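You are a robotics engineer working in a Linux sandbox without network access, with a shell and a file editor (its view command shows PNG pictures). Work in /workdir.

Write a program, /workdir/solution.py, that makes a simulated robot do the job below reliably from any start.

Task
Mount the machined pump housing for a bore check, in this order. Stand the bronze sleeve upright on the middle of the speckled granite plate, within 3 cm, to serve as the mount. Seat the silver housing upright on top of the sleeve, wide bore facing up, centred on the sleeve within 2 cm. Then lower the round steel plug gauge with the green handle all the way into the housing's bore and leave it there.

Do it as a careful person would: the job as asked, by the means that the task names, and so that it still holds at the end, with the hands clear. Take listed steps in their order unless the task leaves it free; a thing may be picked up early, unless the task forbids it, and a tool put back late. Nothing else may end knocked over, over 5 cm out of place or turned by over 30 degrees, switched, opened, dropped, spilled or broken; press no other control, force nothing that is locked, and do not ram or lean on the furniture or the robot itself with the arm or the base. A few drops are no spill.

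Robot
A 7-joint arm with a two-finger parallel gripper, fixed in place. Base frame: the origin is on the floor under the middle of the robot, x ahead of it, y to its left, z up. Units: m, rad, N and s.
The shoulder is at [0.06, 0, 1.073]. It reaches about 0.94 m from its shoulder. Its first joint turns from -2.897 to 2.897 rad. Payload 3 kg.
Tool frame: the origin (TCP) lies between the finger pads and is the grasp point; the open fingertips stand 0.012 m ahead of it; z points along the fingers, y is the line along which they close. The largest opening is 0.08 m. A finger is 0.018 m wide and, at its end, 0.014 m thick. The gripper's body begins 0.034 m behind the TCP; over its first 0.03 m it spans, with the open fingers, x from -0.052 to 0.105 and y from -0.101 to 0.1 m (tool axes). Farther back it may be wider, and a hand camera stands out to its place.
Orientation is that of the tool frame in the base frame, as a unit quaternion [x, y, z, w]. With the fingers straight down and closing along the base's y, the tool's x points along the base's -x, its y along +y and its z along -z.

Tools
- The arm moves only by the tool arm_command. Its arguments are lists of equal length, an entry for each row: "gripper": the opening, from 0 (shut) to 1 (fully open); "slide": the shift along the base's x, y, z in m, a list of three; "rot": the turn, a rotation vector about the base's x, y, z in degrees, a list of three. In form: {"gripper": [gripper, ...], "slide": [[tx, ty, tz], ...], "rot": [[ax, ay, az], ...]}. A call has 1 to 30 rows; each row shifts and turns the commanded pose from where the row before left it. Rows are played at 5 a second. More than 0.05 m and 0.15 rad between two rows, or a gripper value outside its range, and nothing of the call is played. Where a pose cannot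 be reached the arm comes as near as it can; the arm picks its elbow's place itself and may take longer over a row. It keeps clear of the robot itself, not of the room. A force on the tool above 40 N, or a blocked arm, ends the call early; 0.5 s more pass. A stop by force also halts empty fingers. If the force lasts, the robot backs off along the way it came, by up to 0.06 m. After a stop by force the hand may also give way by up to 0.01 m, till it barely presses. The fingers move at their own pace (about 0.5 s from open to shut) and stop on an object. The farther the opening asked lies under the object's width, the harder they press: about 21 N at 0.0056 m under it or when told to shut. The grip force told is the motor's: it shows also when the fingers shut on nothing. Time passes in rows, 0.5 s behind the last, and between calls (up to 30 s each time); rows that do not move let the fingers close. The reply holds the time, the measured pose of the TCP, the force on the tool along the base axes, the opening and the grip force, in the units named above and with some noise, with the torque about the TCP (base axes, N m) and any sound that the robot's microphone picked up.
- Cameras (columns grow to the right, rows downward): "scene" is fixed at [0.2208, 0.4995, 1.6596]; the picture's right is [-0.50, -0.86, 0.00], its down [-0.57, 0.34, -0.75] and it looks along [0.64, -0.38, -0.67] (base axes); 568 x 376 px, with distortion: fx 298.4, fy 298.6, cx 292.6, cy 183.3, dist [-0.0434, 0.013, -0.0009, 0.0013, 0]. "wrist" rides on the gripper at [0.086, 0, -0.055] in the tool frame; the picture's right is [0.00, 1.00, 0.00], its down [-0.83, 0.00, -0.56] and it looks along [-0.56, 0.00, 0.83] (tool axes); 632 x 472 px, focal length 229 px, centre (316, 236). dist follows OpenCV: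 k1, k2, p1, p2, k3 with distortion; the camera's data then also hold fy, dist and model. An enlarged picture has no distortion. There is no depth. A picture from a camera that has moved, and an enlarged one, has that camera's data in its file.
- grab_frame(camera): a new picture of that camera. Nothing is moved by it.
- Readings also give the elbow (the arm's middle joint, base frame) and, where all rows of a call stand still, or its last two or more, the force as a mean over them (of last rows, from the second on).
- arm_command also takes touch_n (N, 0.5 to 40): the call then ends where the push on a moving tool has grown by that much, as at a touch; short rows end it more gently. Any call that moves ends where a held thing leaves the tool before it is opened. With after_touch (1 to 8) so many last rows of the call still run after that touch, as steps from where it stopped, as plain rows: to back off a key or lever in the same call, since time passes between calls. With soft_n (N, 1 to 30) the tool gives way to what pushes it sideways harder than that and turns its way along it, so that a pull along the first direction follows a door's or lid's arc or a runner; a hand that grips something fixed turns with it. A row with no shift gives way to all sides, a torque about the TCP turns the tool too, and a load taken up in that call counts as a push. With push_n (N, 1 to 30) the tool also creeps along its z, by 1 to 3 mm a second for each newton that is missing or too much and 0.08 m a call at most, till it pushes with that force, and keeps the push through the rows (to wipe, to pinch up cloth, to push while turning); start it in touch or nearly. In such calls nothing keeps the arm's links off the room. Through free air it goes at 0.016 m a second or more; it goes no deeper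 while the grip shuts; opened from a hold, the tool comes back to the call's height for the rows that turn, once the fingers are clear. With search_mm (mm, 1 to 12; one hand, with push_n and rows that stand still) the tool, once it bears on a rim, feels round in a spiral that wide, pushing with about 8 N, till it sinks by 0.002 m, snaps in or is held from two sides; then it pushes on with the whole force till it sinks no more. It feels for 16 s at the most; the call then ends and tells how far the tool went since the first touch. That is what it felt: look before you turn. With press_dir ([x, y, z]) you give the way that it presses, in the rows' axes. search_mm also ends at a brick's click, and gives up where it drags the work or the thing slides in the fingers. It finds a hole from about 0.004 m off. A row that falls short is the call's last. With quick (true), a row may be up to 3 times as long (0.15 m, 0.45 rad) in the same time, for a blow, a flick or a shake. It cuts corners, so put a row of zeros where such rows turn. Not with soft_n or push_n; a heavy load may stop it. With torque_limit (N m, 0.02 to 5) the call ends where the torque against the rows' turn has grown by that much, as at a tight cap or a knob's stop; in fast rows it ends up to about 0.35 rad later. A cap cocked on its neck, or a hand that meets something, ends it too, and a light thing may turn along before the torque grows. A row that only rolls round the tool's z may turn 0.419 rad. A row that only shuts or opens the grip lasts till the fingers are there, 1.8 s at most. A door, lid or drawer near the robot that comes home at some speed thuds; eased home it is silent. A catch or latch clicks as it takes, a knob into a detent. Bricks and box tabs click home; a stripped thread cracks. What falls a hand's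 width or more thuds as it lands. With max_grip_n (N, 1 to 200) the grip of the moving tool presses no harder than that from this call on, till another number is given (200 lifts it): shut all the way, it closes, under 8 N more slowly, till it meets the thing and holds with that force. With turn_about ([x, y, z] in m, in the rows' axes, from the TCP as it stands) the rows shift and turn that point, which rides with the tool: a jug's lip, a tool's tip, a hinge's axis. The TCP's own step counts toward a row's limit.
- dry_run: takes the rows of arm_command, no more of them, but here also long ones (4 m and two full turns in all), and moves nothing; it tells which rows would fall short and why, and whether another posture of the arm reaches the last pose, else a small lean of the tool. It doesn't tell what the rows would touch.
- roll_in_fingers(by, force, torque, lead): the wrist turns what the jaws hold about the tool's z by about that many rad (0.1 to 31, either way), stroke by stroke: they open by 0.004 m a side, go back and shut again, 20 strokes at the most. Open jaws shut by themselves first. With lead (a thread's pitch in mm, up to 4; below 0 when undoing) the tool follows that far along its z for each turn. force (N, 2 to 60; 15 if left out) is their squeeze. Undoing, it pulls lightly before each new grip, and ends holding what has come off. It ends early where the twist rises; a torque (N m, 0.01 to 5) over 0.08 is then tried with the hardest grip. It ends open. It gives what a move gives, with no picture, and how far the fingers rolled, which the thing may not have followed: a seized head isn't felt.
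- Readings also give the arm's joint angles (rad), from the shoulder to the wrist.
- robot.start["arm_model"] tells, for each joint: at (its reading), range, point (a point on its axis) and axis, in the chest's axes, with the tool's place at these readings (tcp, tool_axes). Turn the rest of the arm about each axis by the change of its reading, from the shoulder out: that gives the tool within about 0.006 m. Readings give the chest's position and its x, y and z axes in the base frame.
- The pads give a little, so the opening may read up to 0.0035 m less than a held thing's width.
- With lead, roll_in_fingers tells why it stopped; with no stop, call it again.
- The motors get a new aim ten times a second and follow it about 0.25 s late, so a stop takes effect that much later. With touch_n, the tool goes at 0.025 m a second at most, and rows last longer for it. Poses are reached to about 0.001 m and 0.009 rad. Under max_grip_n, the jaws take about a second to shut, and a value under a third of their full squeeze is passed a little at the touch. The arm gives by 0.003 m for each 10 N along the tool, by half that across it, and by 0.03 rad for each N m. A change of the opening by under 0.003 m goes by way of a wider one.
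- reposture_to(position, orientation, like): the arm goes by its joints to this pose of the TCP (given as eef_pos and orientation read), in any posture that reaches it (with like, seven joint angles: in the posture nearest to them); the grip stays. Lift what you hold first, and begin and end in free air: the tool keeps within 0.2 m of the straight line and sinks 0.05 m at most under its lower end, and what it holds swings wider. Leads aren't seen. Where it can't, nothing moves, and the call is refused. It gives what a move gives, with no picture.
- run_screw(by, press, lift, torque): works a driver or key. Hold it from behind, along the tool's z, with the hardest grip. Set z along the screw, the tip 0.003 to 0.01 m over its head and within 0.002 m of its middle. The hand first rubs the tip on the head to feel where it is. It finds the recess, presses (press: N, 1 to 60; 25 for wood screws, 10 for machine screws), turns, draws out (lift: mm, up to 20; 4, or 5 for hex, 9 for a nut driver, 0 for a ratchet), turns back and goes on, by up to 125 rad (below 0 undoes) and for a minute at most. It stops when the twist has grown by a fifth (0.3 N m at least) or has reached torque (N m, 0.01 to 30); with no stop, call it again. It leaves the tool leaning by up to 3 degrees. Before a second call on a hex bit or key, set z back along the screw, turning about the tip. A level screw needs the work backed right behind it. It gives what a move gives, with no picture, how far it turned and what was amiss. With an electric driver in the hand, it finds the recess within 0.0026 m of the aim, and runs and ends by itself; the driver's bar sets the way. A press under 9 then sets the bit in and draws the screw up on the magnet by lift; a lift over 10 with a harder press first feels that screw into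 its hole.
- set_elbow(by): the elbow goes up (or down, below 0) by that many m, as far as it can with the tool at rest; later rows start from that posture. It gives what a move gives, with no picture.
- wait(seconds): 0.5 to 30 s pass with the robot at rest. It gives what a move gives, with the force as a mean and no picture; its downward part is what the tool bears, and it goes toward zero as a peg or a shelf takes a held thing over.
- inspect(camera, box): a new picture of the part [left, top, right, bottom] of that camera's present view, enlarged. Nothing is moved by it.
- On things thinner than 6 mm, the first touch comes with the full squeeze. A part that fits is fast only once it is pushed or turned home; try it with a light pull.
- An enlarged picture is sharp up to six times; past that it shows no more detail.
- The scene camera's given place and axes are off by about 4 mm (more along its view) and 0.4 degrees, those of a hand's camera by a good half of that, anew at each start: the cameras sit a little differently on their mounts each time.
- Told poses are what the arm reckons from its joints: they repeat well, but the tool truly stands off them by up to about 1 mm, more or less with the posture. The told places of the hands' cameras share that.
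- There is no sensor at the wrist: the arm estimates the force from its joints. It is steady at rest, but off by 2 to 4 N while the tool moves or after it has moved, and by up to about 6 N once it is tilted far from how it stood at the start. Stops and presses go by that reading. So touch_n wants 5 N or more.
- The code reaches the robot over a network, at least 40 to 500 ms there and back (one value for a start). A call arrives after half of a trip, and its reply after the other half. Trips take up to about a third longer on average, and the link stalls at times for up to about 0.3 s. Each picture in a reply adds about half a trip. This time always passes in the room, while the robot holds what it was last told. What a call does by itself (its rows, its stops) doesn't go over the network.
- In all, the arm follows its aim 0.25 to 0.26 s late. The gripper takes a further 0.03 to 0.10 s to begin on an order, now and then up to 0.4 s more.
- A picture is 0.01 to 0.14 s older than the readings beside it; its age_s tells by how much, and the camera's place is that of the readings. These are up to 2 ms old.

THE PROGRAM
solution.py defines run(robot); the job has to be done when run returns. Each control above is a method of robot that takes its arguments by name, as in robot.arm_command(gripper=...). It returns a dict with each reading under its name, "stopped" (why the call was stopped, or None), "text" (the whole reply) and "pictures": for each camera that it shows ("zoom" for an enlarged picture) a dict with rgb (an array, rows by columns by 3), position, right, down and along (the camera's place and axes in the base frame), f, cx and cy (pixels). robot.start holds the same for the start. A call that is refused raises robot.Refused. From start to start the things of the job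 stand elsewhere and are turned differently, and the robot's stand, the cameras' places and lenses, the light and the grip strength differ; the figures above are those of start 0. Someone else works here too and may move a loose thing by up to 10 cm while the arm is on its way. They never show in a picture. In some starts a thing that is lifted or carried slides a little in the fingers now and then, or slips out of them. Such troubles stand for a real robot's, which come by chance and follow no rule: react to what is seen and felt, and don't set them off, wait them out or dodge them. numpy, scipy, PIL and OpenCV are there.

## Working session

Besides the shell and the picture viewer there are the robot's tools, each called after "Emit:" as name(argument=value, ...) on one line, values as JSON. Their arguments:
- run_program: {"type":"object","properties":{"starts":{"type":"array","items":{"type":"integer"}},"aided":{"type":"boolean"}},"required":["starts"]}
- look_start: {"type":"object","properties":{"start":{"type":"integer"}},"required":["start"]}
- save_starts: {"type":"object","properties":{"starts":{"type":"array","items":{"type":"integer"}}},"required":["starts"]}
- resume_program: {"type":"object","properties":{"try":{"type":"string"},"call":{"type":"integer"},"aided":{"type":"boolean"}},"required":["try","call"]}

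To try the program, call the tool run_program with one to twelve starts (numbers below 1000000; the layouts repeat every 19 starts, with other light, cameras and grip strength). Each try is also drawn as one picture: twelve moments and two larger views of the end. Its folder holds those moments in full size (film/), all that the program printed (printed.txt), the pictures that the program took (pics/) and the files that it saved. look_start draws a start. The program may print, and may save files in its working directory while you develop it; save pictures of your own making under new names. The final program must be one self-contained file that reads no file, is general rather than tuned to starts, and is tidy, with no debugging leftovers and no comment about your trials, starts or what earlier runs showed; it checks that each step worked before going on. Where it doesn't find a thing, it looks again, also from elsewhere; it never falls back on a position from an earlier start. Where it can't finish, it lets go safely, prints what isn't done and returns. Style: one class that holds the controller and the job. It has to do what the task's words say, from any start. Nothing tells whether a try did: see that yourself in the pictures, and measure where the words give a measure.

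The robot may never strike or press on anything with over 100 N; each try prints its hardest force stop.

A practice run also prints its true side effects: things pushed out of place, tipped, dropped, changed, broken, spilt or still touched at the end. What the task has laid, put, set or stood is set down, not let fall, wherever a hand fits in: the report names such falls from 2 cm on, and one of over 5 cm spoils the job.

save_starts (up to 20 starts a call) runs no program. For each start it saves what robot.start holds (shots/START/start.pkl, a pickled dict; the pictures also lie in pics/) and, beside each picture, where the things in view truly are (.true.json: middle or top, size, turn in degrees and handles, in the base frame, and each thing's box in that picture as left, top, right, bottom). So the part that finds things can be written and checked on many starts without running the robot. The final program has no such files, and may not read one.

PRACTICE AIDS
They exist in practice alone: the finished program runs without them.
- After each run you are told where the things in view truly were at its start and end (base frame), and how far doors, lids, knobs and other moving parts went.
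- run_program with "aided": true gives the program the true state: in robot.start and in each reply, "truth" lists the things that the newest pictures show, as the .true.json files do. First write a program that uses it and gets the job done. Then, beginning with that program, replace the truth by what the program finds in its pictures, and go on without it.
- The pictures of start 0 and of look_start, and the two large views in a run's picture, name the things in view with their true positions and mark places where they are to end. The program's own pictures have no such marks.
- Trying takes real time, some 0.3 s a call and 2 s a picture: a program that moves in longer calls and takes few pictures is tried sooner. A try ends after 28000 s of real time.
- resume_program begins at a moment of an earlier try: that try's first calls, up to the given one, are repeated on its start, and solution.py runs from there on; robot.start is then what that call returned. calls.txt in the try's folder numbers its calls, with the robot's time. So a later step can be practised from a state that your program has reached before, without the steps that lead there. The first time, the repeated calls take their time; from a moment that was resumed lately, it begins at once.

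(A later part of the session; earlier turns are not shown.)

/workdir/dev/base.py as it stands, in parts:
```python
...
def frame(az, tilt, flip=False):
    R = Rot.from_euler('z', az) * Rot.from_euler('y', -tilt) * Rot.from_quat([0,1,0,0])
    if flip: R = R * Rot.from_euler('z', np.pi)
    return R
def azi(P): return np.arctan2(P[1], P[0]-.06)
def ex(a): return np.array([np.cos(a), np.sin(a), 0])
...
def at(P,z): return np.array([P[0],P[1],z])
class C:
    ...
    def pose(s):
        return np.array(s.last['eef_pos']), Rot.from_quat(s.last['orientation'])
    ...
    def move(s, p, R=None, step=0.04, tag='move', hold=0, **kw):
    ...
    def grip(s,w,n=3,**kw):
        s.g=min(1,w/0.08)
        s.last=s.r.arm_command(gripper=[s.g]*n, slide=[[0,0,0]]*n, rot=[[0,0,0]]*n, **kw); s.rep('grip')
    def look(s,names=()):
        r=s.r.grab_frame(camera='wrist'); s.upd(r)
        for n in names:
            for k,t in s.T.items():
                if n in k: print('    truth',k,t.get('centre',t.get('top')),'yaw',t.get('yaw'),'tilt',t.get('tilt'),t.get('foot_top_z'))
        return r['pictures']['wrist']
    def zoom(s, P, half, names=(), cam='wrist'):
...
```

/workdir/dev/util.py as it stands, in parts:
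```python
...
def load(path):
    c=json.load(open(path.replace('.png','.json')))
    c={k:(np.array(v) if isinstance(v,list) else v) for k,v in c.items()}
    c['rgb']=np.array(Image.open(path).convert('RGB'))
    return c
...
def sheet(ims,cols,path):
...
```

```bash
cd /workdir/runs/003_start12; head -n 75 printed.txt; python3 - <<'EOF'
import sys; sys.path.insert(0,'/workdir/dev')
from util import *
fs=sorted(glob.glob('pics/*zoom.png'))
print(fs)
sheet([cv2.resize(load(f)['rgb'],(474,354)) for f in fs],4,'/tmp/a.png')
EOF
```

```text
move t 2.7 p [0.4323 0.275  1.0795] err [-0.7  1.  -0.5] [-1.   3.7 -3.9] F [-0.1, -1.4, 0.2] M [0.11, -0.03, 0.0] op 0.08 0.0  
    truth bronze sleeve [0.433, 0.274, 0.927] yaw 1.0 tilt 0 [0.9, 0.954]
still t 4.5 p [0.4325 0.2746 1.0796] err [-0.5  0.6 -0.4] [ 3.8  1.1 -1.8] F [-0.1, -1.3, 0.3] M [0.07, 0.02, 0.08] op 0.08 0.0  {'mean force': [-0.1, -1.31, 0.27]}
still t 5.5 p [0.4325 0.2746 1.0796] err [-0.5  0.6 -0.4] [ 3.8  1.1 -1.8] F [-0.1, -1.3, 0.1] M [0.08, 0.02, 0.12] op 0.08 0.0  {'mean force': [-0.03, -1.32, 0.21]}
still t 6.5 p [0.4325 0.2746 1.0796] err [-0.5  0.6 -0.4] [ 3.8  1.1 -1.8] F [0.0, -1.1, 0.1] M [0.05, 0.04, 0.15] op 0.08 0.0  {'mean force': [-0.07, -1.27, 0.06]}
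small t 7.5 p [0.4325 0.2746 1.0796] err [-0.7  0.4 -0.4] [ 3.8  1.1 -1.8] F [-0.1, -1.3, 0.1] M [0.08, 0.03, 0.14] op 0.08 0.1  
small t 8.5 p [0.4333 0.2749 1.0795] err [-0.2  0.5 -0.5] [ 3.8  1.1 -1.8] F [-0.4, -1.6, 0.1] M [0.09, -0.04, 0.12] op 0.08 0.1  
small t 9.5 p [0.4334 0.2749 1.0796] err [-0.3  0.4 -0.4] [ 3.8  1.1 -1.8] F [0.1, -1.6, -0.1] M [0.1, -0.05, 0.09] op 0.08 0.0  
small t 10.5 p [0.4334 0.2749 1.0795] err [-0.1  0.5 -0.5] [ 3.8  1.1 -1.8] F [0.1, -1.5, 0.0] M [0.12, -0.04, 0.06] op 0.08 0.1  
small t 11.5 p [0.4334 0.2749 1.0795] err [ 0.2  0.7 -0.5] [ 3.8  1.1 -1.8] F [0.3, -1.6, 0.0] M [0.12, -0.01, 0.07] op 0.08 0.1  
small t 12.5 p [0.4325 0.2744 1.0795] err [-0.5  0.4 -0.5] [ 3.8  1.1 -1.8] F [0.3, -2.2, -0.3] M [0.26, 0.02, 0.03] op 0.08 0.1  
small t 13.5 p [0.4325 0.2744 1.0795] err [-0.3  0.6 -0.5] [ 3.8  1.1 -1.8] F [0.3, -2.1, -0.1] M [0.26, 0.02, 0.05] op 0.08 0.1  
move t 15.3 p [0.4329 0.2744 0.975 ] err [-0.1  0.4  0. ] [ 3.8  1.1 -1.8] F [-0.7, -0.9, -1.6] M [0.03, -0.07, -0.04] op 0.08 0.0  {'mean force': [-0.59, -0.44, -2.17]}
move t 17.6 p [0.4321 0.2745 0.9377] err [-0.9  0.5 -0.3] [ 3.8  1.1 -1.8] F [-1.0, -3.3, 0.1] M [0.3, -0.02, 0.1] op 0.08 0.0  
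grip t 19.2 p [0.4324 0.2746 0.9379] err [-0.6  0.6 -0.1] [ 3.8  1.1 -1.8] F [-2.3, -3.8, 2.5] M [0.36, 0.22, 0.12] op 0.0738 25.6  {'mean force': [-0.81, -2.61, 0.4]}
    truth bronze sleeve [0.432, 0.275, 0.927] yaw 1.0 tilt 0 [0.9, 0.954]
move t 22.6 p [0.4326 0.2743 1.0501] err [-0.4  0.3  0.1] [ 3.8  1.1 -1.8] F [-0.1, -1.9, -4.9] M [0.13, 0.16, 0.09] op 0.0738 26.3  {'mean force': [0.0, -1.61, -4.46]}
    truth bronze sleeve [0.433, 0.274, 1.039] yaw 1.0 tilt 0 [1.012, 1.066]
move t 26.7 p [0.658  0.1761 1.0301] err [0.  0.1 0.1] [ 2.2 -2.  -3.7] F [0.7, -0.2, -5.8] M [0.05, 0.16, 0.05] op 0.0738 26.0  {'mean force': [0.89, -0.82, -5.6]}
    truth bronze sleeve [0.658, 0.176, 1.019] yaw -19.0 tilt 0 [0.992, 1.046]
move t 29.2 p [0.6583 0.1762 0.9945] err [ 0.3  0.2 -0.5] [ 2.  -2.1 -1.7] F [-0.9, -1.3, -4.2] M [0.15, -0.15, 0.1] op 0.0738 25.8  {'mean force': [-0.43, -1.45, -4.9]}
move t 31.4 p [0.6585 0.1762 0.988 ] err [0.5 0.2 8. ] [ 2.2 -2.  -3.7] F [-1.5, -1.5, -4.0] M [0.17, -0.13, 0.1] op 0.0738 25.8 stopped in row 7: the force on the tool changed by as much as was asked; the commanded pose now lies on the row's line, as far along as the tool got {'stopped in row 7': "the force on the tool changed by as much as was asked; the commanded pose now lies on the row's line, as far along as the tool got"}
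    truth bronze sleeve [0.658, 0.176, 0.977] yaw -19.0 tilt 0 [0.95, 1.004]
grip t 33.2 p [0.6578 0.1756 0.9884] err [-0.7 -0.6  0.4] [-0.2 -0.   2. ] F [-1.3, -1.6, 0.3] M [0.15, -0.07, 0.16] op 0.08 0.2  {'mean force': [-1.57, -1.65, -0.57]}
move t 34.8 p [0.6572 0.1761 1.12  ] err [-0.8  0.1  0. ] [0. 0. 0.] F [0.3, -1.4, 0.0] M [0.2, 0.1, 0.07] op 0.08 0.1  
    truth bronze sleeve [0.658, 0.176, 0.977] yaw -19.0 tilt 0 [0.95, 1.004]
move t 38.2 p [0.5086 0.4056 1.1199] err [-0.4 -0.4 -0.1] [ 1.4 -2.9  0.7] F [-0.1, -1.1, 0.3] M [0.2, 0.03, 0.12] op 0.04 0.0  
    truth machined pump housing [0.507, 0.407, 0.944] yaw -137.0 tilt 0 [0.9, 0.988]
    truth No 2 housing's bore [0.509, 0.406, 0.934] yaw -113.0 tilt None None
move t 40.8 p [0.4812 0.4369 1.0093] err [ 0.4 -0.3 -0.7] [-1.8  0.   0.6] F [-0.7, -1.6, 0.5] M [0.19, 0.02, 0.02] op 0.04 0.2  {'mean force': [-0.66, -1.35, 0.15]}
move t 43.2 p [0.4807 0.4367 0.9823] err [-0.1 -0.5 10.3] [ 1.7 -2.9 -1.2] F [1.1, -1.5, -1.3] M [0.28, 0.19, 0.03] op 0.04 0.1 stopped in row 1: the force on the tool changed by as much as was asked; the commanded pose now lies on the row's line, as far along as the tool got {'stopped in row 1': "the force on the tool changed by as much as was asked; the commanded pose now lies on the row's line, as far along as the tool got"}
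grip t 44.8 p [0.48   0.4369 0.9828] err [-0.7  0.2  0.5] [-1.6 -0.6 -2.1] F [-3.6, -3.3, 2.4] M [0.31, 0.39, -0.03] op 0.0227 25.8  {'mean force': [-1.86, -2.02, 0.11]}
    truth machined pump housing [0.509, 0.404, 0.944] yaw -132.0 tilt 0 [0.9, 0.988]
    truth No 2 housing's bore [0.512, 0.402, 0.934] yaw -108.0 tilt None None
move t 48.5 p [0.4799 0.4381 1.0007] err [-0.9  0.9  0.7] [-4.9  6.6  2. ] F [-0.6, -1.2, -9.7] M [0.52, 0.31, 0.01] op 0.023 25.9  {'mean force': [0.46, -1.48, -10.32]}
    truth machined pump housing [0.508, 0.406, 0.96] yaw -132.0 tilt 2 [0.913, 1.006]
    truth No 2 housing's bore [0.51, 0.405, 0.949] yaw -108.0 tilt None None
move t 52.5 p [0.4792 0.4374 1.1098] err [-1.6  0.2 -0.2] [-4.9  6.6  2. ] F [0.7, -1.1, -10.1] M [0.41, 0.45, -0.03] op 0.0232 25.7  {'mean force': [0.34, -1.18, -10.03]}
    truth machined pump housing [0.506, 0.406, 1.067] yaw -132.0 tilt 4 [1.018, 1.117]
    truth No 2 housing's bore [0.508, 0.405, 1.057] yaw -108.0 tilt None None
move t 57.6 p [0.6447 0.2168 1.1101] err [-1.4  0.5  0.1] [-2.8  2.4  6.7] F [-0.2, -0.7, -9.6] M [0.44, 0.14, -0.04] op 0.0234 25.9  {'mean force': [0.06, -1.24, -9.66]}
    truth machined pump housing [0.655, 0.176, 1.068] yaw -158.0 tilt 4 [1.019, 1.117]
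    truth No 2 housing's bore [0.657, 0.175, 1.058] yaw -134.0 tilt None None
move t 60.1 p [0.6447 0.2166 1.0913] err [-1.4  0.3  1.3] [-8.7  1.5  6. ] F [0.6, -1.1, -6.7] M [0.29, 0.19, 0.06] op 0.0232 25.5  {'mean force': [0.63, -1.11, -6.95]}
move t 61.6 p [0.6444 0.2169 1.0905] err [-1.7  0.6 25.5] [-14.9   2.7   5.3] F [0.1, -1.8, -6.8] M [0.37, 0.16, 0.08] op 0.023 26.3 stopped in row 3: the force on the tool changed by as much as was asked; the commanded pose now lies on the row's line, as far along as the tool got {'stopped in row 3': "the force on the tool changed by as much as was asked; the commanded pose now lies on the row's line, as far along as the tool got"}
    truth machined pump housing [0.655, 0.175, 1.049] yaw -157.0 tilt 2 [1.003, 1.096]
    truth No 2 housing's bore [0.657, 0.173, 1.039] yaw -133.0 tilt None None
    truth bronze sleeve [0.659, 0.176, 0.977] yaw -19.0 tilt 0 [0.95, 1.004]
grip t 64.0 p [0.645  0.2161 1.0909] err [ 0.6 -0.8  0.4] [16.5 -1.6 -0.1] F [1.3, -1.7, 0.1] M [0.28, 0.15, 0.12] op 0.0402 0.0  {'mean force': [0.94, -2.03, -1.38]}
    truth machined pump housing [0.655, 0.178, 1.048] yaw -158.0 tilt 0 [1.004, 1.092]
    truth No 2 housing's bore [0.657, 0.176, 1.038] yaw -134.0 tilt None None
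    truth bronze sleeve [0.658, 0.176, 0.977] yaw -20.0 tilt 0 [0.95, 1.004]
move t 66.5 p [0.6473 0.2164 1.1989] err [ 1.2  0.1 -1.1] [16.5 -1.6 -0.1] F [0.4, -1.9, -0.4] M [0.15, 0.06, 0.19] op 0.0402 0.0  
    truth machined pump housing [0.655, 0.178, 1.048] yaw -158.0 tilt 0 [1.004, 1.092]
    truth No 2 housing's bore [0.657, 0.176, 1.038] yaw -134.0 tilt None None
    truth bronze sleeve [0.658, 0.176, 0.977] yaw -20.0 tilt 0 [0.95, 1.004]
move t 69.9 p [0.4158 0.5747 1.15  ] err [ 0.8 -0.3  0. ] [8.4 8.9 5.3] F [1.3, -0.6, -0.6] M [0.05, 0.18, 0.02] op 0.0562 0.0  
    truth plug gauge [0.415, 0.575, 0.962] yaw 50.0 tilt 0 [0.9, 1.025]
move t 72.5 p [0.4165 0.5748 1.0504] err [ 1.5 -0.2  0.4] [10.2  9.9  5.7] F [-0.1, -0.8, 0.8] M [0.16, 0.03, -0.04] op 0.0562 0.0  {'mean force': [-0.04, -0.91, 0.4]}
move t 75.1 p [0.4164 0.5745 1.0049] err [ 1.4 -0.5 -0.1] [10.2  9.9  5.7] F [0.2, -0.1, 0.6] M [0.04, 0.1, 0.04] op 0.0562 0.1  
grip t 76.9 p [0.4159 0.5748 1.0052] err [ 0.9 -0.2  0.2] [7.7 6.3 4.9] F [-0.2, 1.7, 0.3] M [-0.07, 0.05, 0.09] op 0.0218 25.9  {'mean force': [0.2, 1.19, 0.35]}
    truth plug gauge [0.416, 0.575, 0.963] yaw 50.0 tilt 0 [0.9, 1.026]
move t 80.2 p [0.416  0.5749 1.0498] err [ 1.  -0.1 -0.2] [11.4  8.4  3.8] F [0.1, -1.5, -10.4] M [0.22, 0.09, 0.01] op 0.0218 26.1  {'mean force': [0.1, -1.39, -10.41]}
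    truth plug gauge [0.415, 0.575, 1.007] yaw 50.0 tilt 1 [0.944, 1.07]
move t 83.7 p [0.4159 0.5747 1.2201] err [ 0.9 -0.3  0.1] [11.4  8.4  3.8] F [0.8, -0.9, -1.2] M [0.06, 0.13, 0.09] op 0.0 20.2  {'mean force': [0.56, -0.94, -0.96], 'heard': 'thud'}
move t 84.7 p [0.4173 0.5731 1.2203] err [-239.7  397.1    0.3] [ 12.3   1.5 734.7] F [1.3, -0.6, 1.0] M [0.05, 0.15, -0.03] op 0.0 20.0 stopped in row 1: the held thing left the tool; the commanded pose is now the measured one {'stopped in row 1': 'the held thing left the tool; the commanded pose is now the measured one'}
    truth plug gauge [0.497, 0.758, 0.925] yaw -51.0 tilt 106 [0.866, 0.984]
    truth machined pump housing [0.655, 0.178, 1.048] yaw -158.0 tilt 0 [1.004, 1.092]
    truth No 2 housing's bore [0.657, 0.176, 1.038] yaw -134.0 tilt None None
Traceback (most recent call last):
  File "solution.py", line 87, in run
['pics/003_zoom.png', 'pics/021_zoom.png', 'pics/025_zoom.png', 'pics/028_zoom.png', 'pics/039_zoom.png', 'pics/045_zoom.png', 'pics/049_zoom.png', 'pics/050_zoom.png', 'pics/053_zoom.png', 'pics/057_zoom.png', 'pics/061_zoom.png', 'pics/070_zoom.png', 'pics/076_zoom.png', 'pics/080_zoom.png']
```

View /tmp/a.png

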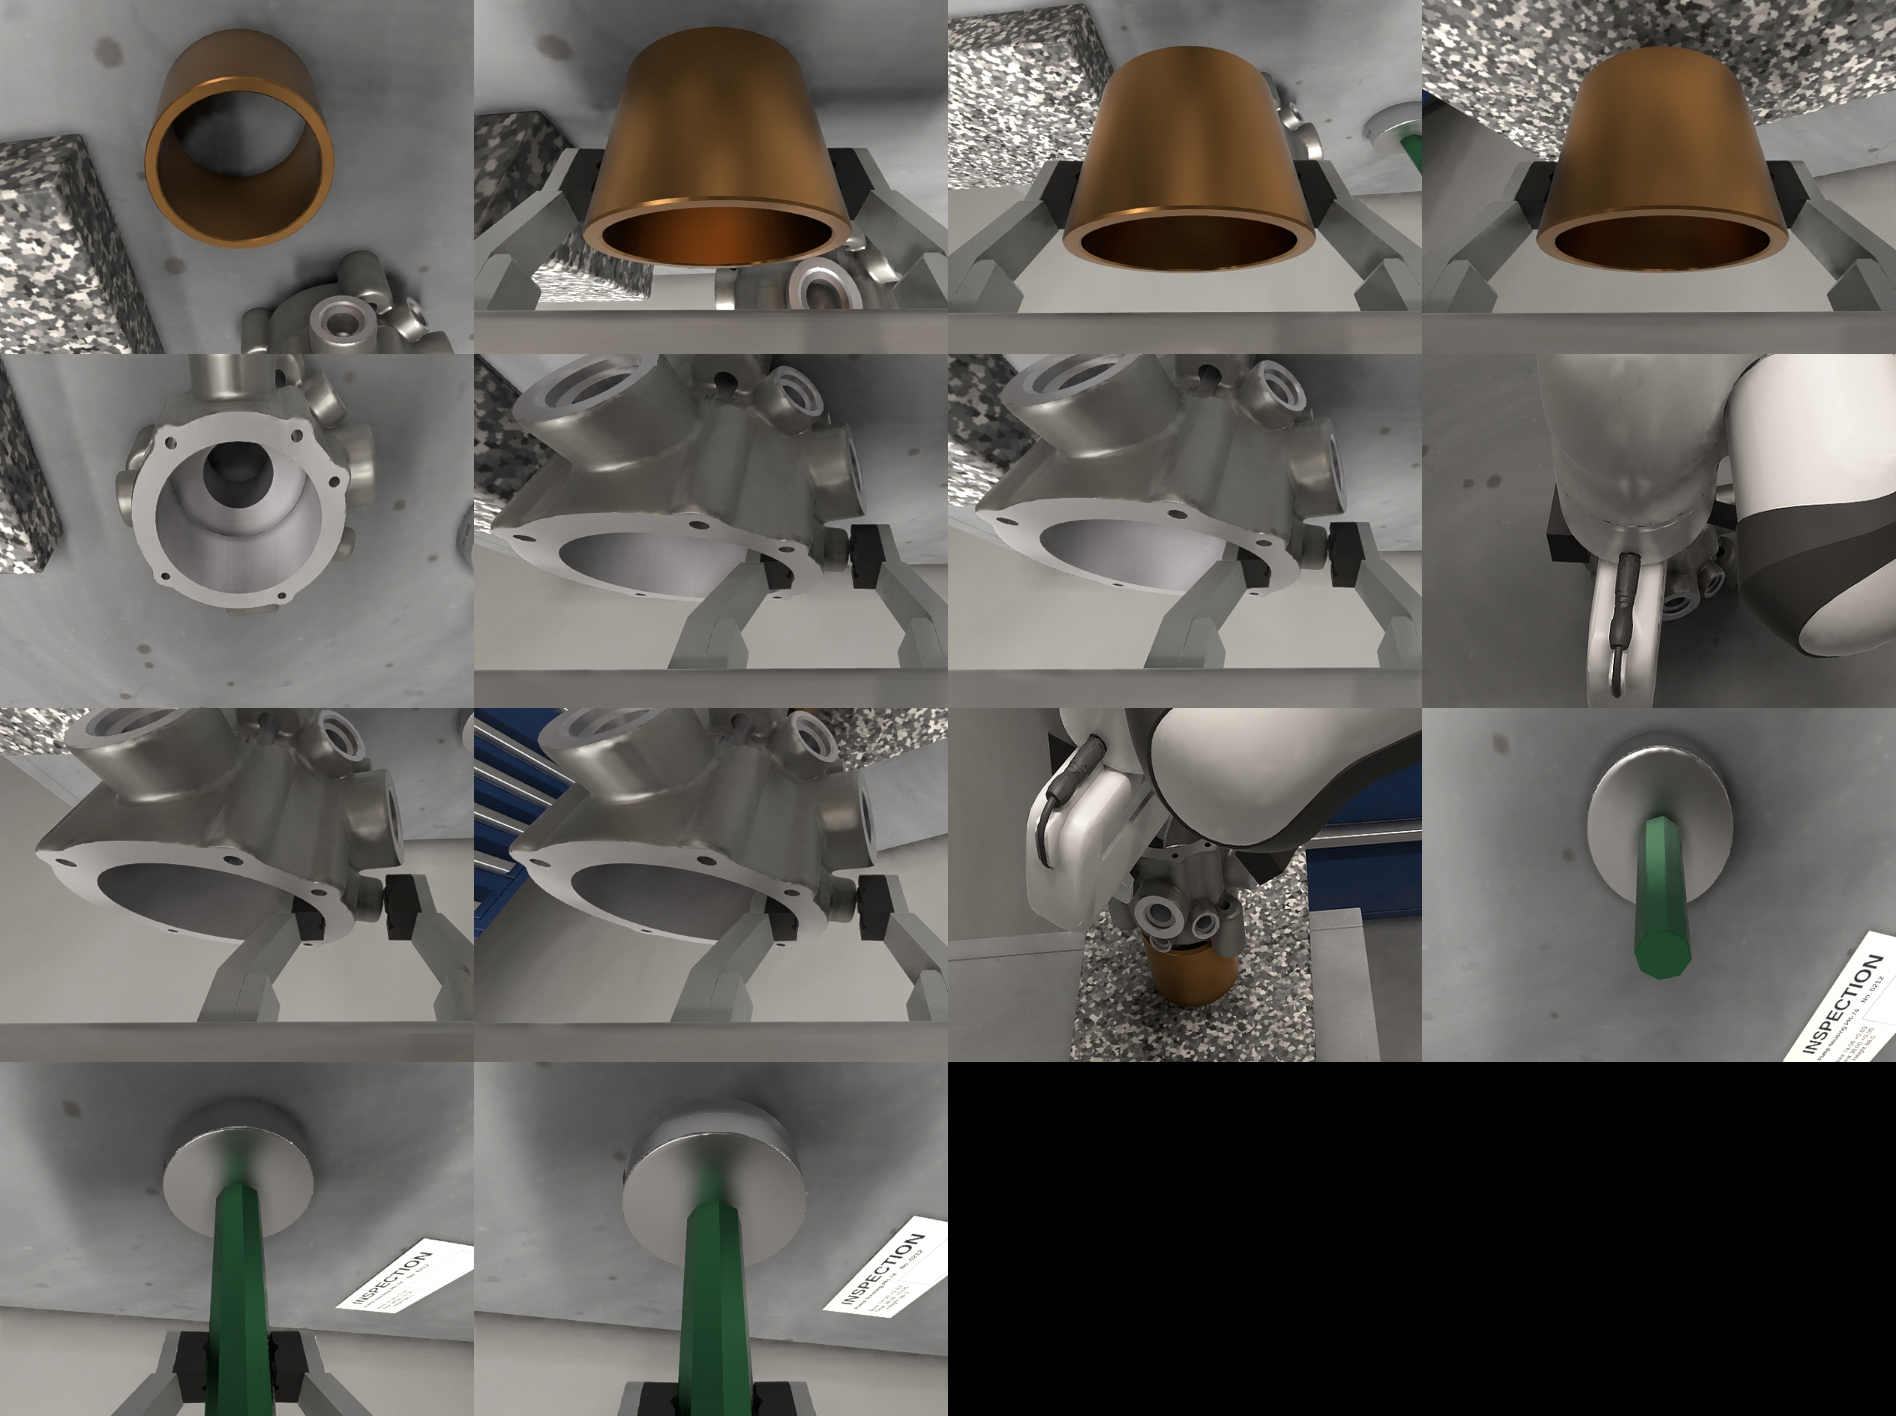

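View /workdir/runs/003_start12/film.png

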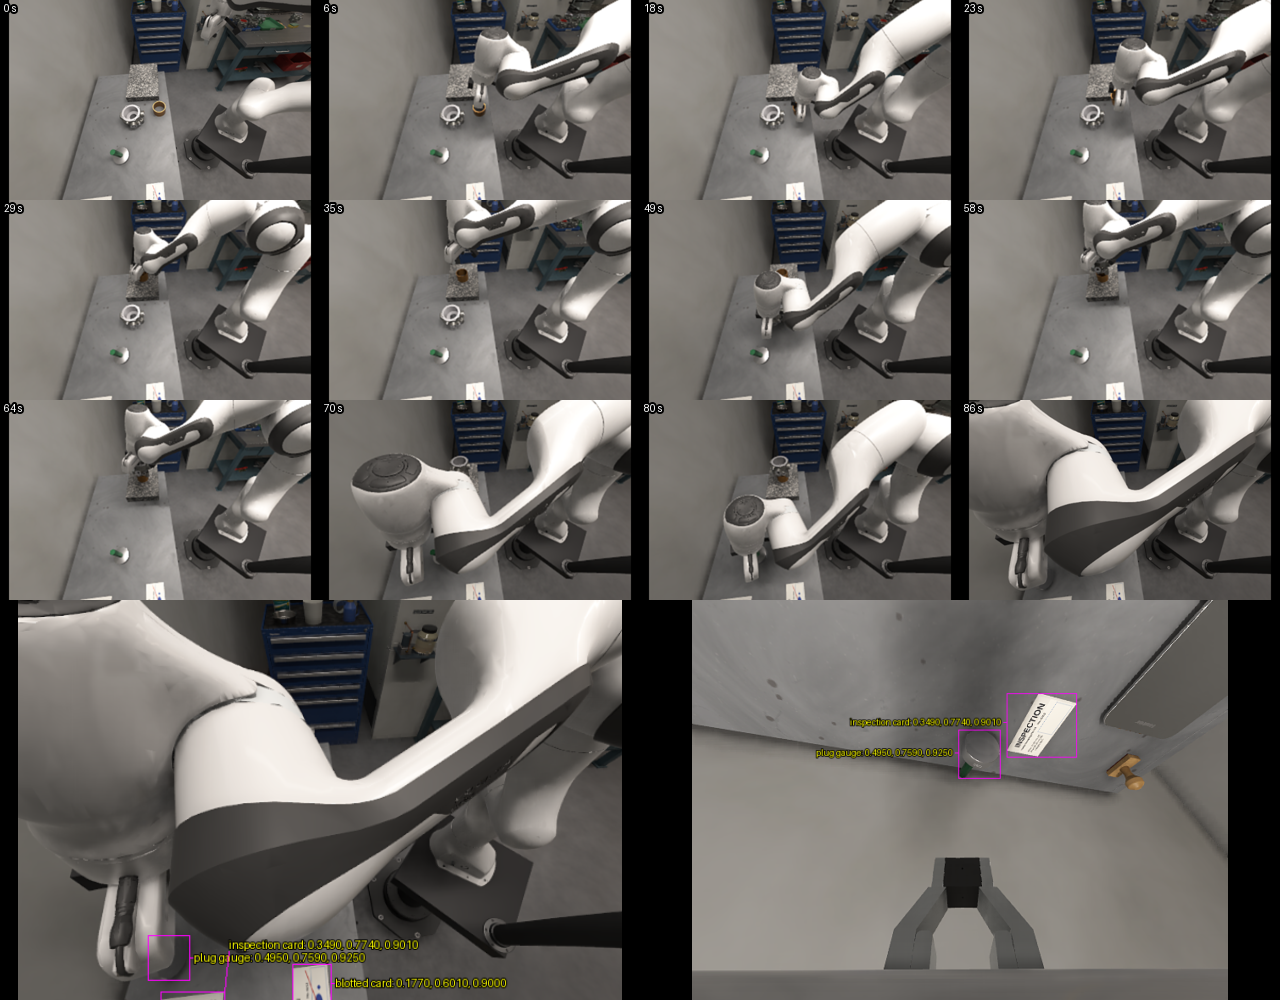

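```bash
cd /workdir/runs/003_start12; tail -n 18 calls.txt; ls film
```

```text
53 64.0 s arm_command
54 64.2 s grab_frame
55 66.5 s arm_command
56 66.8 s grab_frame
57 69.9 s arm_command
58 70.2 s grab_frame
59 70.6 s inspect
60 72.5 s arm_command
61 75.1 s arm_command
62 76.9 s arm_command
63 77.2 s grab_frame
64 77.6 s inspect
65 80.2 s arm_command
66 80.6 s grab_frame
67 81.0 s inspect
68 83.7 s arm_command
69 84.7 s arm_command
70 84.9 s grab_frame
00_0s.png
01_6s.png
02_18s.png
03_23s.png
04_29s.png
05_35s.png
06_49s.png
07_58s.png
08_64s.png
09_70s.png
10_80s.png
11_86s.png
```

```bash
cd /workdir && cat > dev/e2.py <<'EOF'
def run(robot):
    c = C(robot); T=c.T; c.g=0
    print(robot.start.keys())
    c.look(['gauge'])
    for i in range(9):
        c.move(c.p+Z*.024,step=.008,hold=2); c.look(['gauge'])
EOF
cat dev/base.py dev/e2.py > solution.py
```

```text
(no output)
```

Emit:
resume_program(try="003_start12", call=62, aided=true)

```text
start 12: the program ran to its end; ended at 99 s after 19 calls; force stops 0; side effects: none; picture: runs/004_start12/film.png
truly, at the start (base frame, m): bronze sleeve middle [0.433, 0.274, 0.927], turned 1.0 degrees; granite surface plate middle [0.658, 0.176, 0.925], turned -137.0 degrees; machined pump housing middle [0.507, 0.407, 0.944], turned -137.0 degrees; plug gauge middle [0.415, 0.575, 0.962], turned 50.0 degrees; No 2 housing's bore top [0.509, 0.406, 0.934], turned -113.0 degrees
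truly, at the end (base frame, m): granite surface plate middle [0.658, 0.176, 0.925], turned -137.0 degrees; plug gauge middle [0.415, 0.575, 0.962], turned 44.0 degrees; inspection card middle [0.349, 0.774, 0.901], turned -135.0 degrees; blotted card middle [0.177, 0.601, 0.9], its own corners [[0.105, 0.619, 0.9], [0.195, 0.529, 0.9], [0.249, 0.583, 0.9], [0.159, 0.673, 0.9]], 100% lying open
", 'chest position', 'chest axes', 'truth', 'pictures', 'arm_model'])
    truth plug gauge [0.416, 0.575, 0.963] yaw 50.0 tilt 0 [0.9, 1.026]
move t 79.3 p [0.4162 0.5746 1.0289] err [ 0.1 -0.5 -0.2] [1.7 1.  0.3] F [0.0, 0.9, -9.7] M [-0.17, 0.07, -0.2] op 0.0218 26.0  {'mean force': [-0.06, 0.87, -9.3]}
    truth plug gauge [0.416, 0.574, 0.986] yaw 50.0 tilt 1 [0.923, 1.049]
move t 81.8 p [0.4165 0.5749 1.0526] err [ 0.4 -0.2 -0.5] [1.7 1.  0.3] F [0.6, -2.5, -10.4] M [0.22, 0.08, -0.06] op 0.0218 26.4  {'mean force': [0.61, -2.59, -10.24]}
    truth plug gauge [0.416, 0.575, 1.01] yaw 50.0 tilt 1 [0.947, 1.073]
move t 84.2 p [0.4162 0.5747 1.0766] err [ 0.1 -0.4 -0.5] [1.7 1.  0.3] F [0.4, -1.2, -11.6] M [0.17, 0.06, 0.02] op 0.0218 25.9  {'mean force': [0.62, -1.46, -11.32]}
    truth plug gauge [0.415, 0.574, 1.034] yaw 50.0 tilt 1 [0.971, 1.097]
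move t 86.5 p [0.4162 0.5746 1.101 ] err [ 0.1 -0.5 -0.1] [1.7 1.  0.3] F [1.2, -0.6, -9.2] M [0.08, 0.11, -0.09] op 0.0218 26.3  {'mean force': [0.98, -0.26, -8.97]}
    truth plug gauge [0.415, 0.574, 1.059] yaw 50.0 tilt 1 [0.996, 1.122]
move t 88.9 p [0.4169 0.5745 1.1247] err [ 0.8 -0.6 -0.4] [1.7 1.  0.3] F [0.3, -1.7, -10.9] M [0.13, 0.08, -0.05] op 0.0218 26.1  {'mean force': [-0.01, -1.6, -10.42]}
    truth plug gauge [0.416, 0.575, 1.082] yaw 50.0 tilt 1 [1.019, 1.146]
move t 91.3 p [0.4167 0.5749 1.1486] err [ 0.6 -0.2 -0.5] [1.7 1.  0.3] F [0.5, -0.3, -9.1] M [0.05, 0.12, 0.07] op 0.0218 26.1  {'mean force': [0.57, -0.34, -9.04]}
    truth plug gauge [0.416, 0.574, 1.106] yaw 50.0 tilt 1 [1.043, 1.169]
move t 93.8 p [0.4159 0.5751 1.1726] err [-0.2  0.  -0.5] [1.7 1.  0.3] F [0.2, -1.6, -10.5] M [0.25, 0.06, 0.07] op 0.0218 25.7  {'mean force': [0.1, -1.64, -10.35]}
    truth plug gauge [0.415, 0.575, 1.13] yaw 50.0 tilt 1 [1.067, 1.193]
move t 96.2 p [0.4163 0.575  1.1965] err [ 0.2 -0.1 -0.6] [1.7 1.  0.3] F [1.0, -0.9, -9.0] M [0.12, 0.18, 0.08] op 0.0218 26.2  {'mean force': [0.79, -1.02, -8.9]}
    truth plug gauge [0.415, 0.575, 1.154] yaw 50.0 tilt 1 [1.091, 1.217]
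move t 98.8 p [0.4164 0.5753 1.2213] err [0.3 0.2 0.2] [1.7 1.  0.3] F [0.4, -1.4, 0.9] M [0.07, 0.1, 0.02] op 0.0 20.8 stopped in row 6: the held thing left the tool; the commanded pose is now the measured one {'mean force': [0.54, -1.29, 1.01], 'heard': 'thud', 'stopped in row 6': 'the held thing left the tool; the commanded pose is now the measured one'}
    truth plug gauge [0.415, 0.575, 0.962] yaw 44.0 tilt 0 [0.9, 1.025]
```

```bash
cd /workdir && tail -n 3 runs/004_start12/calls.txt; cat > dev/e2.py <<'EOF'
def run(robot):
    c = C(robot); T=c.T; c.g=.7
    c.move(c.p-Z*.07); c.look(['gauge'])
    P=np.array(T['plug gauge']['centre']); a=azi(P); th=0.35
    yaw=np.radians(T['plug gauge']['yaw']+22.5); a+= (yaw-a+np.pi/8)%(np.pi/4)-np.pi/8
    c.move(at(P,1.05),frame(a,th),hold=2); c.move(at(P,1.005),touch_n=8); c.grip(0); c.zoom(at(P,.95),.08,['gauge'])
    c.move(at(P,1.05),step=.01,hold=3); c.zoom(c.p-Z*.07,.07,['gauge'])
    c.move(at(P,1.22),step=.03,hold=3)
    B=np.array([0.657, 0.176, 1.038]); ap=azi(B)
    c.move(at(B,1.22),frame(ap,th),step=.03,hold=3); c.zoom(at(B,1.1),.07,['gauge','hous'])
    c.move(at(B,1.202),hold=3); c.zoom(at(B,1.1),.07,['gauge','hous'])
    c.move(at(B,1.14),step=.002,touch_n=6); c.zoom(at(B,1.1),.07,['gauge','hous'])
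    c.zoom(at(B,1.08),.12,cam='scene')
EOF
cat dev/base.py dev/e2.py > solution.py
```

```text
79 96.5 s grab_frame
80 98.8 s arm_command
81 99.1 s grab_frame
```

Emit:
resume_program(try="004_start12", call=81, aided=true)

```text
start 12: the program crashed; ended at 125 s after 20 calls; force stops 0; side effects: bore gauge is still touched; picture: runs/005_start12/film.png
truly, at the start (base frame, m): bronze sleeve middle [0.433, 0.274, 0.927], turned 1.0 degrees; granite surface plate middle [0.658, 0.176, 0.925], turned -137.0 degrees; machined pump housing middle [0.507, 0.407, 0.944], turned -137.0 degrees; plug gauge middle [0.415, 0.575, 0.962], turned 50.0 degrees; No 2 housing's bore top [0.509, 0.406, 0.934], turned -113.0 degrees
truly, at the end (base frame, m): bronze sleeve middle [0.658, 0.176, 0.977], turned -20.0 degrees; granite surface plate middle [0.658, 0.176, 0.925], turned -137.0 degrees; machined pump housing middle [0.655, 0.178, 1.048], turned -158.0 degrees; plug gauge middle [0.656, 0.177, 1.154], turned -6.0 degrees
 0 [0.9, 1.025]
move t 110.0 p [0.4147 0.575  1.0499] err [-0.3  0.  -0.1] [ 0.3  4.5 -5.2] F [-0.7, -0.7, -10.6] M [0.02, 0.02, 0.02] op 0.0203 26.1  {'mean force': [-0.59, -0.62, -10.22]}
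    truth plug gauge [0.415, 0.575, 1.007] yaw 50.0 tilt 0 [0.944, 1.07]
move t 113.5 p [0.4151 0.5751 1.2195] err [ 0.1  0.1 -0.5] [-1.6  3.1 -3.9] F [0.5, -1.2, -10.0] M [0.21, 0.22, -0.02] op 0.0203 25.9  {'mean force': [0.35, -1.19, -9.67]}
move t 118.8 p [0.6566 0.1768 1.2196] err [-0.4  0.8 -0.4] [-2.4  6.4 -1.5] F [1.3, -2.5, -10.2] M [0.19, 0.25, 0.2] op 0.0203 26.6  {'mean force': [1.41, -2.34, -10.45]}
    truth plug gauge [0.656, 0.177, 1.177] yaw -6.0 tilt 0 [1.114, 1.24]
    truth machined pump housing [0.655, 0.178, 1.048] yaw -158.0 tilt 0 [1.004, 1.092]
    truth No 2 housing's bore [0.657, 0.176, 1.038] yaw -134.0 tilt None None
move t 121.3 p [0.6562 0.1762 1.2025] err [-0.8  0.2  0.5] [-2.4  6.4 -1.5] F [0.9, 0.1, -9.2] M [-0.06, 0.14, 0.05] op 0.0203 26.1  {'mean force': [1.05, -0.11, -9.47]}
    truth plug gauge [0.656, 0.176, 1.16] yaw -6.0 tilt 0 [1.097, 1.222]
    truth machined pump housing [0.655, 0.178, 1.048] yaw -158.0 tilt 0 [1.004, 1.092]
    truth No 2 housing's bore [0.657, 0.176, 1.038] yaw -134.0 tilt None None
move t 124.2 p [0.6565 0.1764 1.1972] err [-0.5  0.4 57.2] [-0.8  8.6 -1.2] F [0.1, -0.9, -8.2] M [0.15, 0.05, 0.18] op 0.0203 25.9 stopped in row 6: the force on the tool changed by as much as was asked; the commanded pose now lies on the row's line, as far along as the tool got {'stopped in row 6': "the force on the tool changed by as much as was asked; the commanded pose now lies on the row's line, as far along as the tool got"}
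    truth plug gauge [0.656, 0.177, 1.154] yaw -6.0 tilt 0 [1.092, 1.217]
    truth machined pump housing [0.655, 0.178, 1.048] yaw -158.0 tilt 0 [1.004, 1.092]
    truth No 2 housing's bore [0.657, 0.176, 1.038] yaw -134.0 tilt None None
Traceback (most recent call last):
  File "solution.py", line 66, in run
    c.zoom(at(B,1.08),.12,cam='scene')
    ~~~~~~^^^^^^^^^^^^^^^^^^^^^^^^^^^^
  File "solution.py", line 47, in zoom
    c = s.look(names) if cam=='wrist' else s.r.start['pictures']['scene']
                                           ~~~~~~~~~~~~~~~~~~~~~^^^^^^^^^
KeyError: 'scene'
```

```bash
cd /workdir/runs/005_start12; tail -n 8 calls.txt; python3 - <<'EOF'
import sys; sys.path.insert(0,'/workdir/dev')
from util import *
fs=sorted(glob.glob('pics/*zoom.png'))
print(fs)
sheet([load(f)['rgb'] for f in fs[-5:]]+[load(sorted(glob.glob('pics/*wrist.png'))[-1])['rgb']],3,'/tmp/a.png')
EOF
```

```text
94 119.2 s grab_frame
95 119.6 s inspect
96 121.3 s arm_command
97 121.6 s grab_frame
98 122.1 s inspect
99 124.2 s arm_command
100 124.5 s grab_frame
101 125.0 s inspect
['pics/108_zoom.png', 'pics/111_zoom.png', 'pics/117_zoom.png', 'pics/120_zoom.png', 'pics/123_zoom.png']
```

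View /tmp/a.png

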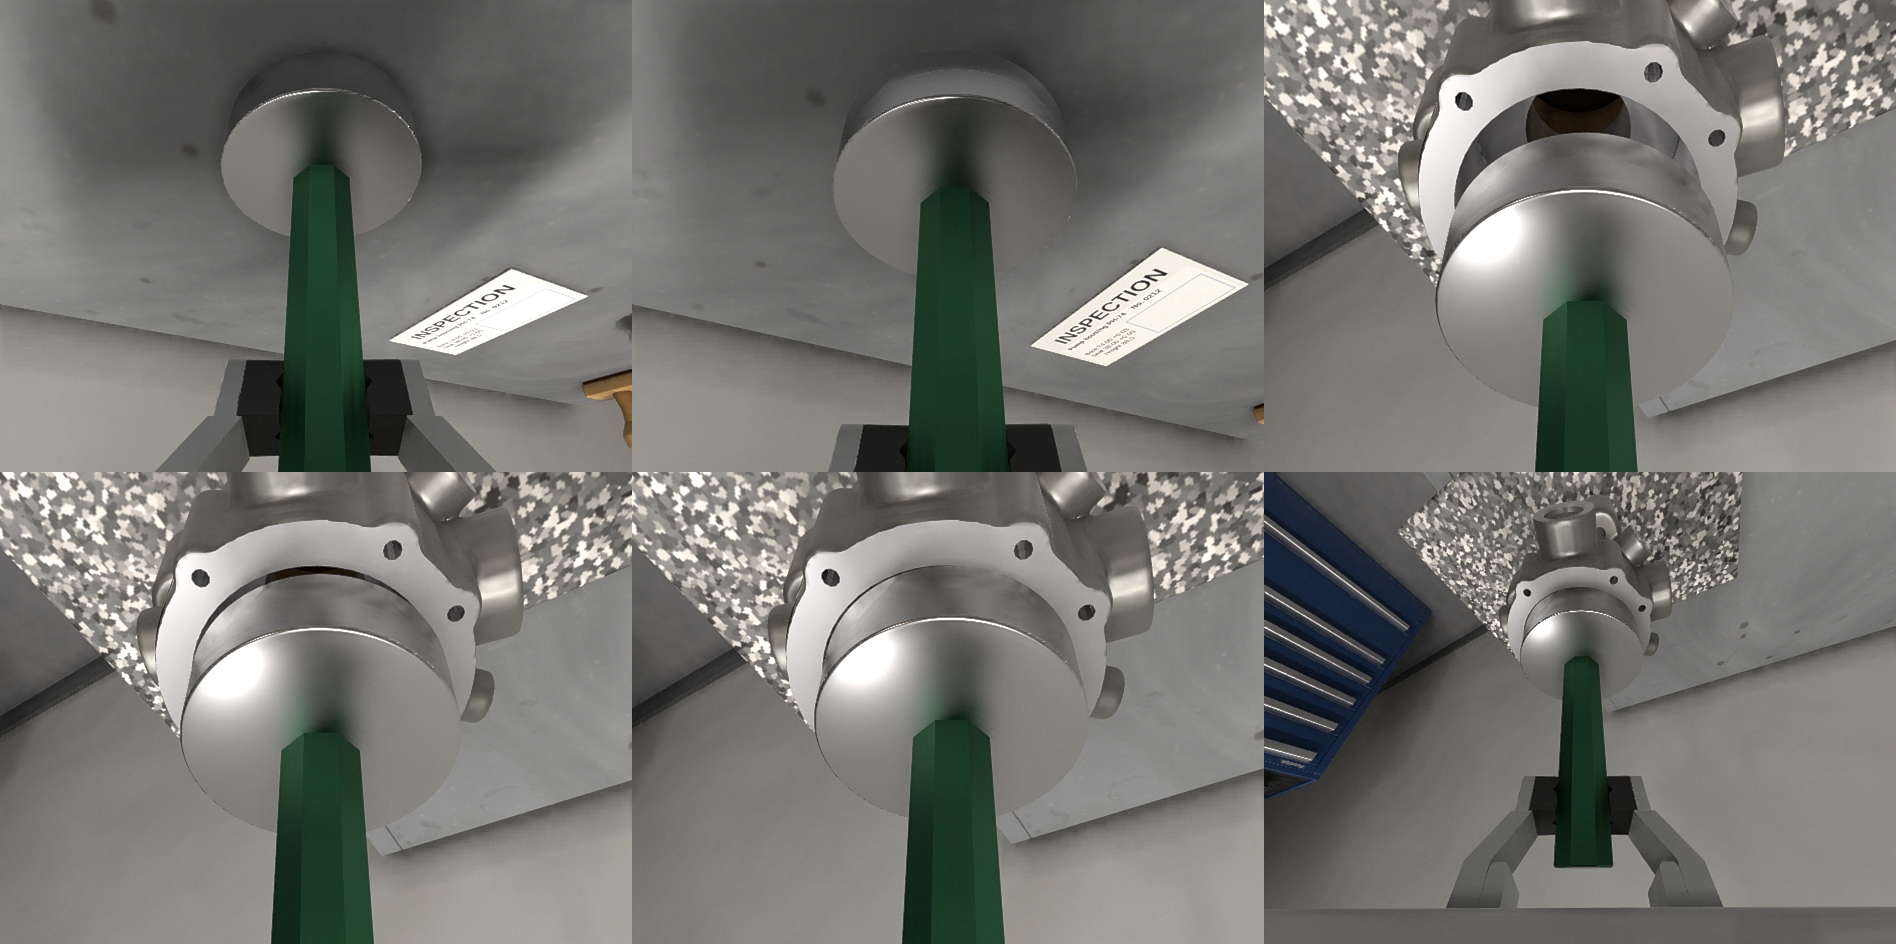

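```bash
cd /workdir && cat > dev/e2.py <<'EOF'
def run(robot):
    c = C(robot); T=c.T; c.g=0
    B=np.array([0.657, 0.176, 1.038])
    c.move(c.p,hold=5,push_n=8,search_mm=4,press_dir=[0,0,-1]); print(c.last['text']); c.p,c.R=c.pose()
    c.zoom(at(B,1.1),.07,['gauge','hous','sleeve'])
    c.move(at(c.p,1.14),step=.002,touch_n=8); c.zoom(at(B,1.1),.07,['gauge','hous','sleeve'])
EOF
cat dev/base.py dev/e2.py > solution.py
```

```text
(no output)
```

Emit:
resume_program(try="005_start12", call=99, aided=true)

```text
start 12: the program ran to its end; ended at 135 s after 6 calls; force stops 0; side effects: bore gauge is still touched; picture: runs/006_start12/film.png
truly, at the start (base frame, m): bronze sleeve middle [0.433, 0.274, 0.927], turned 1.0 degrees; granite surface plate middle [0.658, 0.176, 0.925], turned -137.0 degrees; machined pump housing middle [0.507, 0.407, 0.944], turned -137.0 degrees; plug gauge middle [0.415, 0.575, 0.962], turned 50.0 degrees; No 2 housing's bore top [0.509, 0.406, 0.934], turned -113.0 degrees
truly, at the end (base frame, m): bronze sleeve middle [0.658, 0.176, 0.977], turned -20.0 degrees; granite surface plate middle [0.658, 0.176, 0.925], turned -137.0 degrees; machined pump housing middle [0.655, 0.178, 1.048], turned -158.0 degrees; plug gauge middle [0.657, 0.176, 1.103], turned -6.0 degrees
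move t 130.1 p [0.6573 0.1756 1.1588] err [  0.4  -0.8 -25.5] [ 0.2 26.6  0.7] F [0.1, -2.1, -8.3] M [0.26, 0.09, 0.09] op 0.0203 25.4 stopped in row 6: it sank and bears again, or is held from two sides; the commanded pose is now the measured one {'mean force': [1.31, -2.4, -5.23], 'the tool went since the first touch': [0.0003, -0.0006, -0.0219], 'stopped in row 6': 'it sank and bears again, or is held from two sides; the commanded pose is now the measured one'}
clock: 130.1
eef_pos: [0.6573, 0.1756, 1.1588]
orientation: [-0.14, 0.977, 0.024, 0.159]
ft_force: [0.1, -2.1, -8.3]
mean force: [1.31, -2.4, -5.23]
moment: [0.26, 0.09, 0.09]
opening: 0.0203
finger_force: 25.4
joint angles: [0.077, 0.009, 0.209, 1.929, 0.0, 0.881, 0.0]
elbow: [0.142, 0.024, 1.388]
joints allow a turn about the tool's z of: [1.92, -3.491]
the tool went since the first touch: [0.0003, -0.0006, -0.0219]
chest position: [0.0002, 0.0001, 1.073]
chest axes: [[1.0, 0.0, -0.0001], [0.0, 1.0, -0.0001], [0.0001, 0.0001, 1.0]]
stopped in row 6: it sank and bears again, or is held from two sides; the commanded pose is now the measured one
    truth plug gauge [0.657, 0.176, 1.116] yaw -6.0 tilt 0 [1.053, 1.179]
    truth machined pump housing [0.655, 0.178, 1.048] yaw -158.0 tilt 0 [1.004, 1.092]
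    truth No 2 housing's bore [0.657, 0.176, 1.038] yaw -134.0 tilt None None
move t 133.9 p [0.6573 0.1756 1.1451] err [0.  0.  5.1] [-0.3 -0.   2. ] F [0.4, -2.2, -7.7] M [0.25, 0.12, 0.15] op 0.0203 26.5 stopped in row 10: the force on the tool changed by as much as was asked; the commanded pose now lies on the row's line, as far along as the tool got {'stopped in row 10': "the force on the tool changed by as much as was asked; the commanded pose now lies on the row's line, as far along as the tool got"}
    truth plug gauge [0.657, 0.176, 1.103] yaw -6.0 tilt 0 [1.04, 1.165]
    truth machined pump housing [0.655, 0.178, 1.048] yaw -158.0 tilt 0 [1.004, 1.092]
    truth No 2 housing's bore [0.657, 0.176, 1.038] yaw -134.0 tilt None None
```

```bash
cd /workdir && cat > dev/e2.py <<'EOF'
def run(robot):
    c = C(robot); T=c.T; c.g=.4
    c.rep=lambda t:None
    P=np.array(T["No 2 housing's bore"]['top']); a0=azi(P)
    c.move(at(P,1.2),frame(a0,0)); 
    for k in range(5):
        c.move(at(P,1.2)+ex(a0)*.0,frame(a0+(k-3)*np.pi/4*1.0*-1,0)); c.zoom(at(P,.96),.085)
    c.move(at(P,1.1),frame(a0,0))
    for ang in range(0,360,10):
        c.look(); P=np.array(T["No 2 housing's bore"]['top']); yaw=T['machined pump housing']['yaw']
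        d=np.radians(yaw+ang)
        a=a0+(d-np.pi/2-a0+np.pi/2)%np.pi-np.pi/2
        G=P+ex(d)*.042
        c.move(at(G,1.012),frame(a,0)); c.move(at(G,.960),touch_n=5); z=c.pose()[0][2]
        w=[]
        if z<.97:
            c.move(at(G,.968)); c.grip(0); w=c.last['opening']; c.grip(.032)
        print(ang,'depth %.1f'%((.988-z)*1000),w,P,yaw)
        c.move(at(G,1.03))
EOF
cat dev/base.py dev/e2.py > solution.py
```

```text
(no output)
```

Emit:
run_program(starts=[13], aided=true)

```text
start 13: the program crashed; ended at 0 s after 0 calls; force stops 0; side effects: none; picture: runs/007_start13/film.png
truly, at the start (base frame, m): bronze sleeve middle [0.324, 0.581, 0.927], turned -102.0 degrees; granite surface plate middle [0.724, 0.264, 0.925], turned -72.0 degrees; machined pump housing middle [0.451, 0.443, 0.944], turned 141.0 degrees; plug gauge middle [0.373, 0.73, 0.962], turned 150.0 degrees; blotted card middle [0.212, 0.636, 0.9], its own corners [[0.14, 0.654, 0.9], [0.23, 0.565, 0.9], [0.284, 0.618, 0.9], [0.194, 0.708, 0.9]], 100% lying open
truly, at the end (base frame, m): bronze sleeve middle [0.324, 0.581, 0.927], turned -102.0 degrees; granite surface plate middle [0.724, 0.264, 0.925], turned -72.0 degrees; machined pump housing middle [0.451, 0.443, 0.944], turned 141.0 degrees; plug gauge middle [0.373, 0.73, 0.962], turned 150.0 degrees; blotted card middle [0.212, 0.636, 0.9], its own corners [[0.14, 0.654, 0.9], [0.23, 0.565, 0.9], [0.284, 0.618, 0.9], [0.194, 0.708, 0.9]], 100% lying open
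Traceback (most recent call last):
  File "solution.py", line 57, in run
    P=np.array(T["No 2 housing's bore"]['top']); a0=azi(P)
               ~^^^^^^^^^^^^^^^^^^^^^^^
KeyError: "No 2 housing's bore"
```

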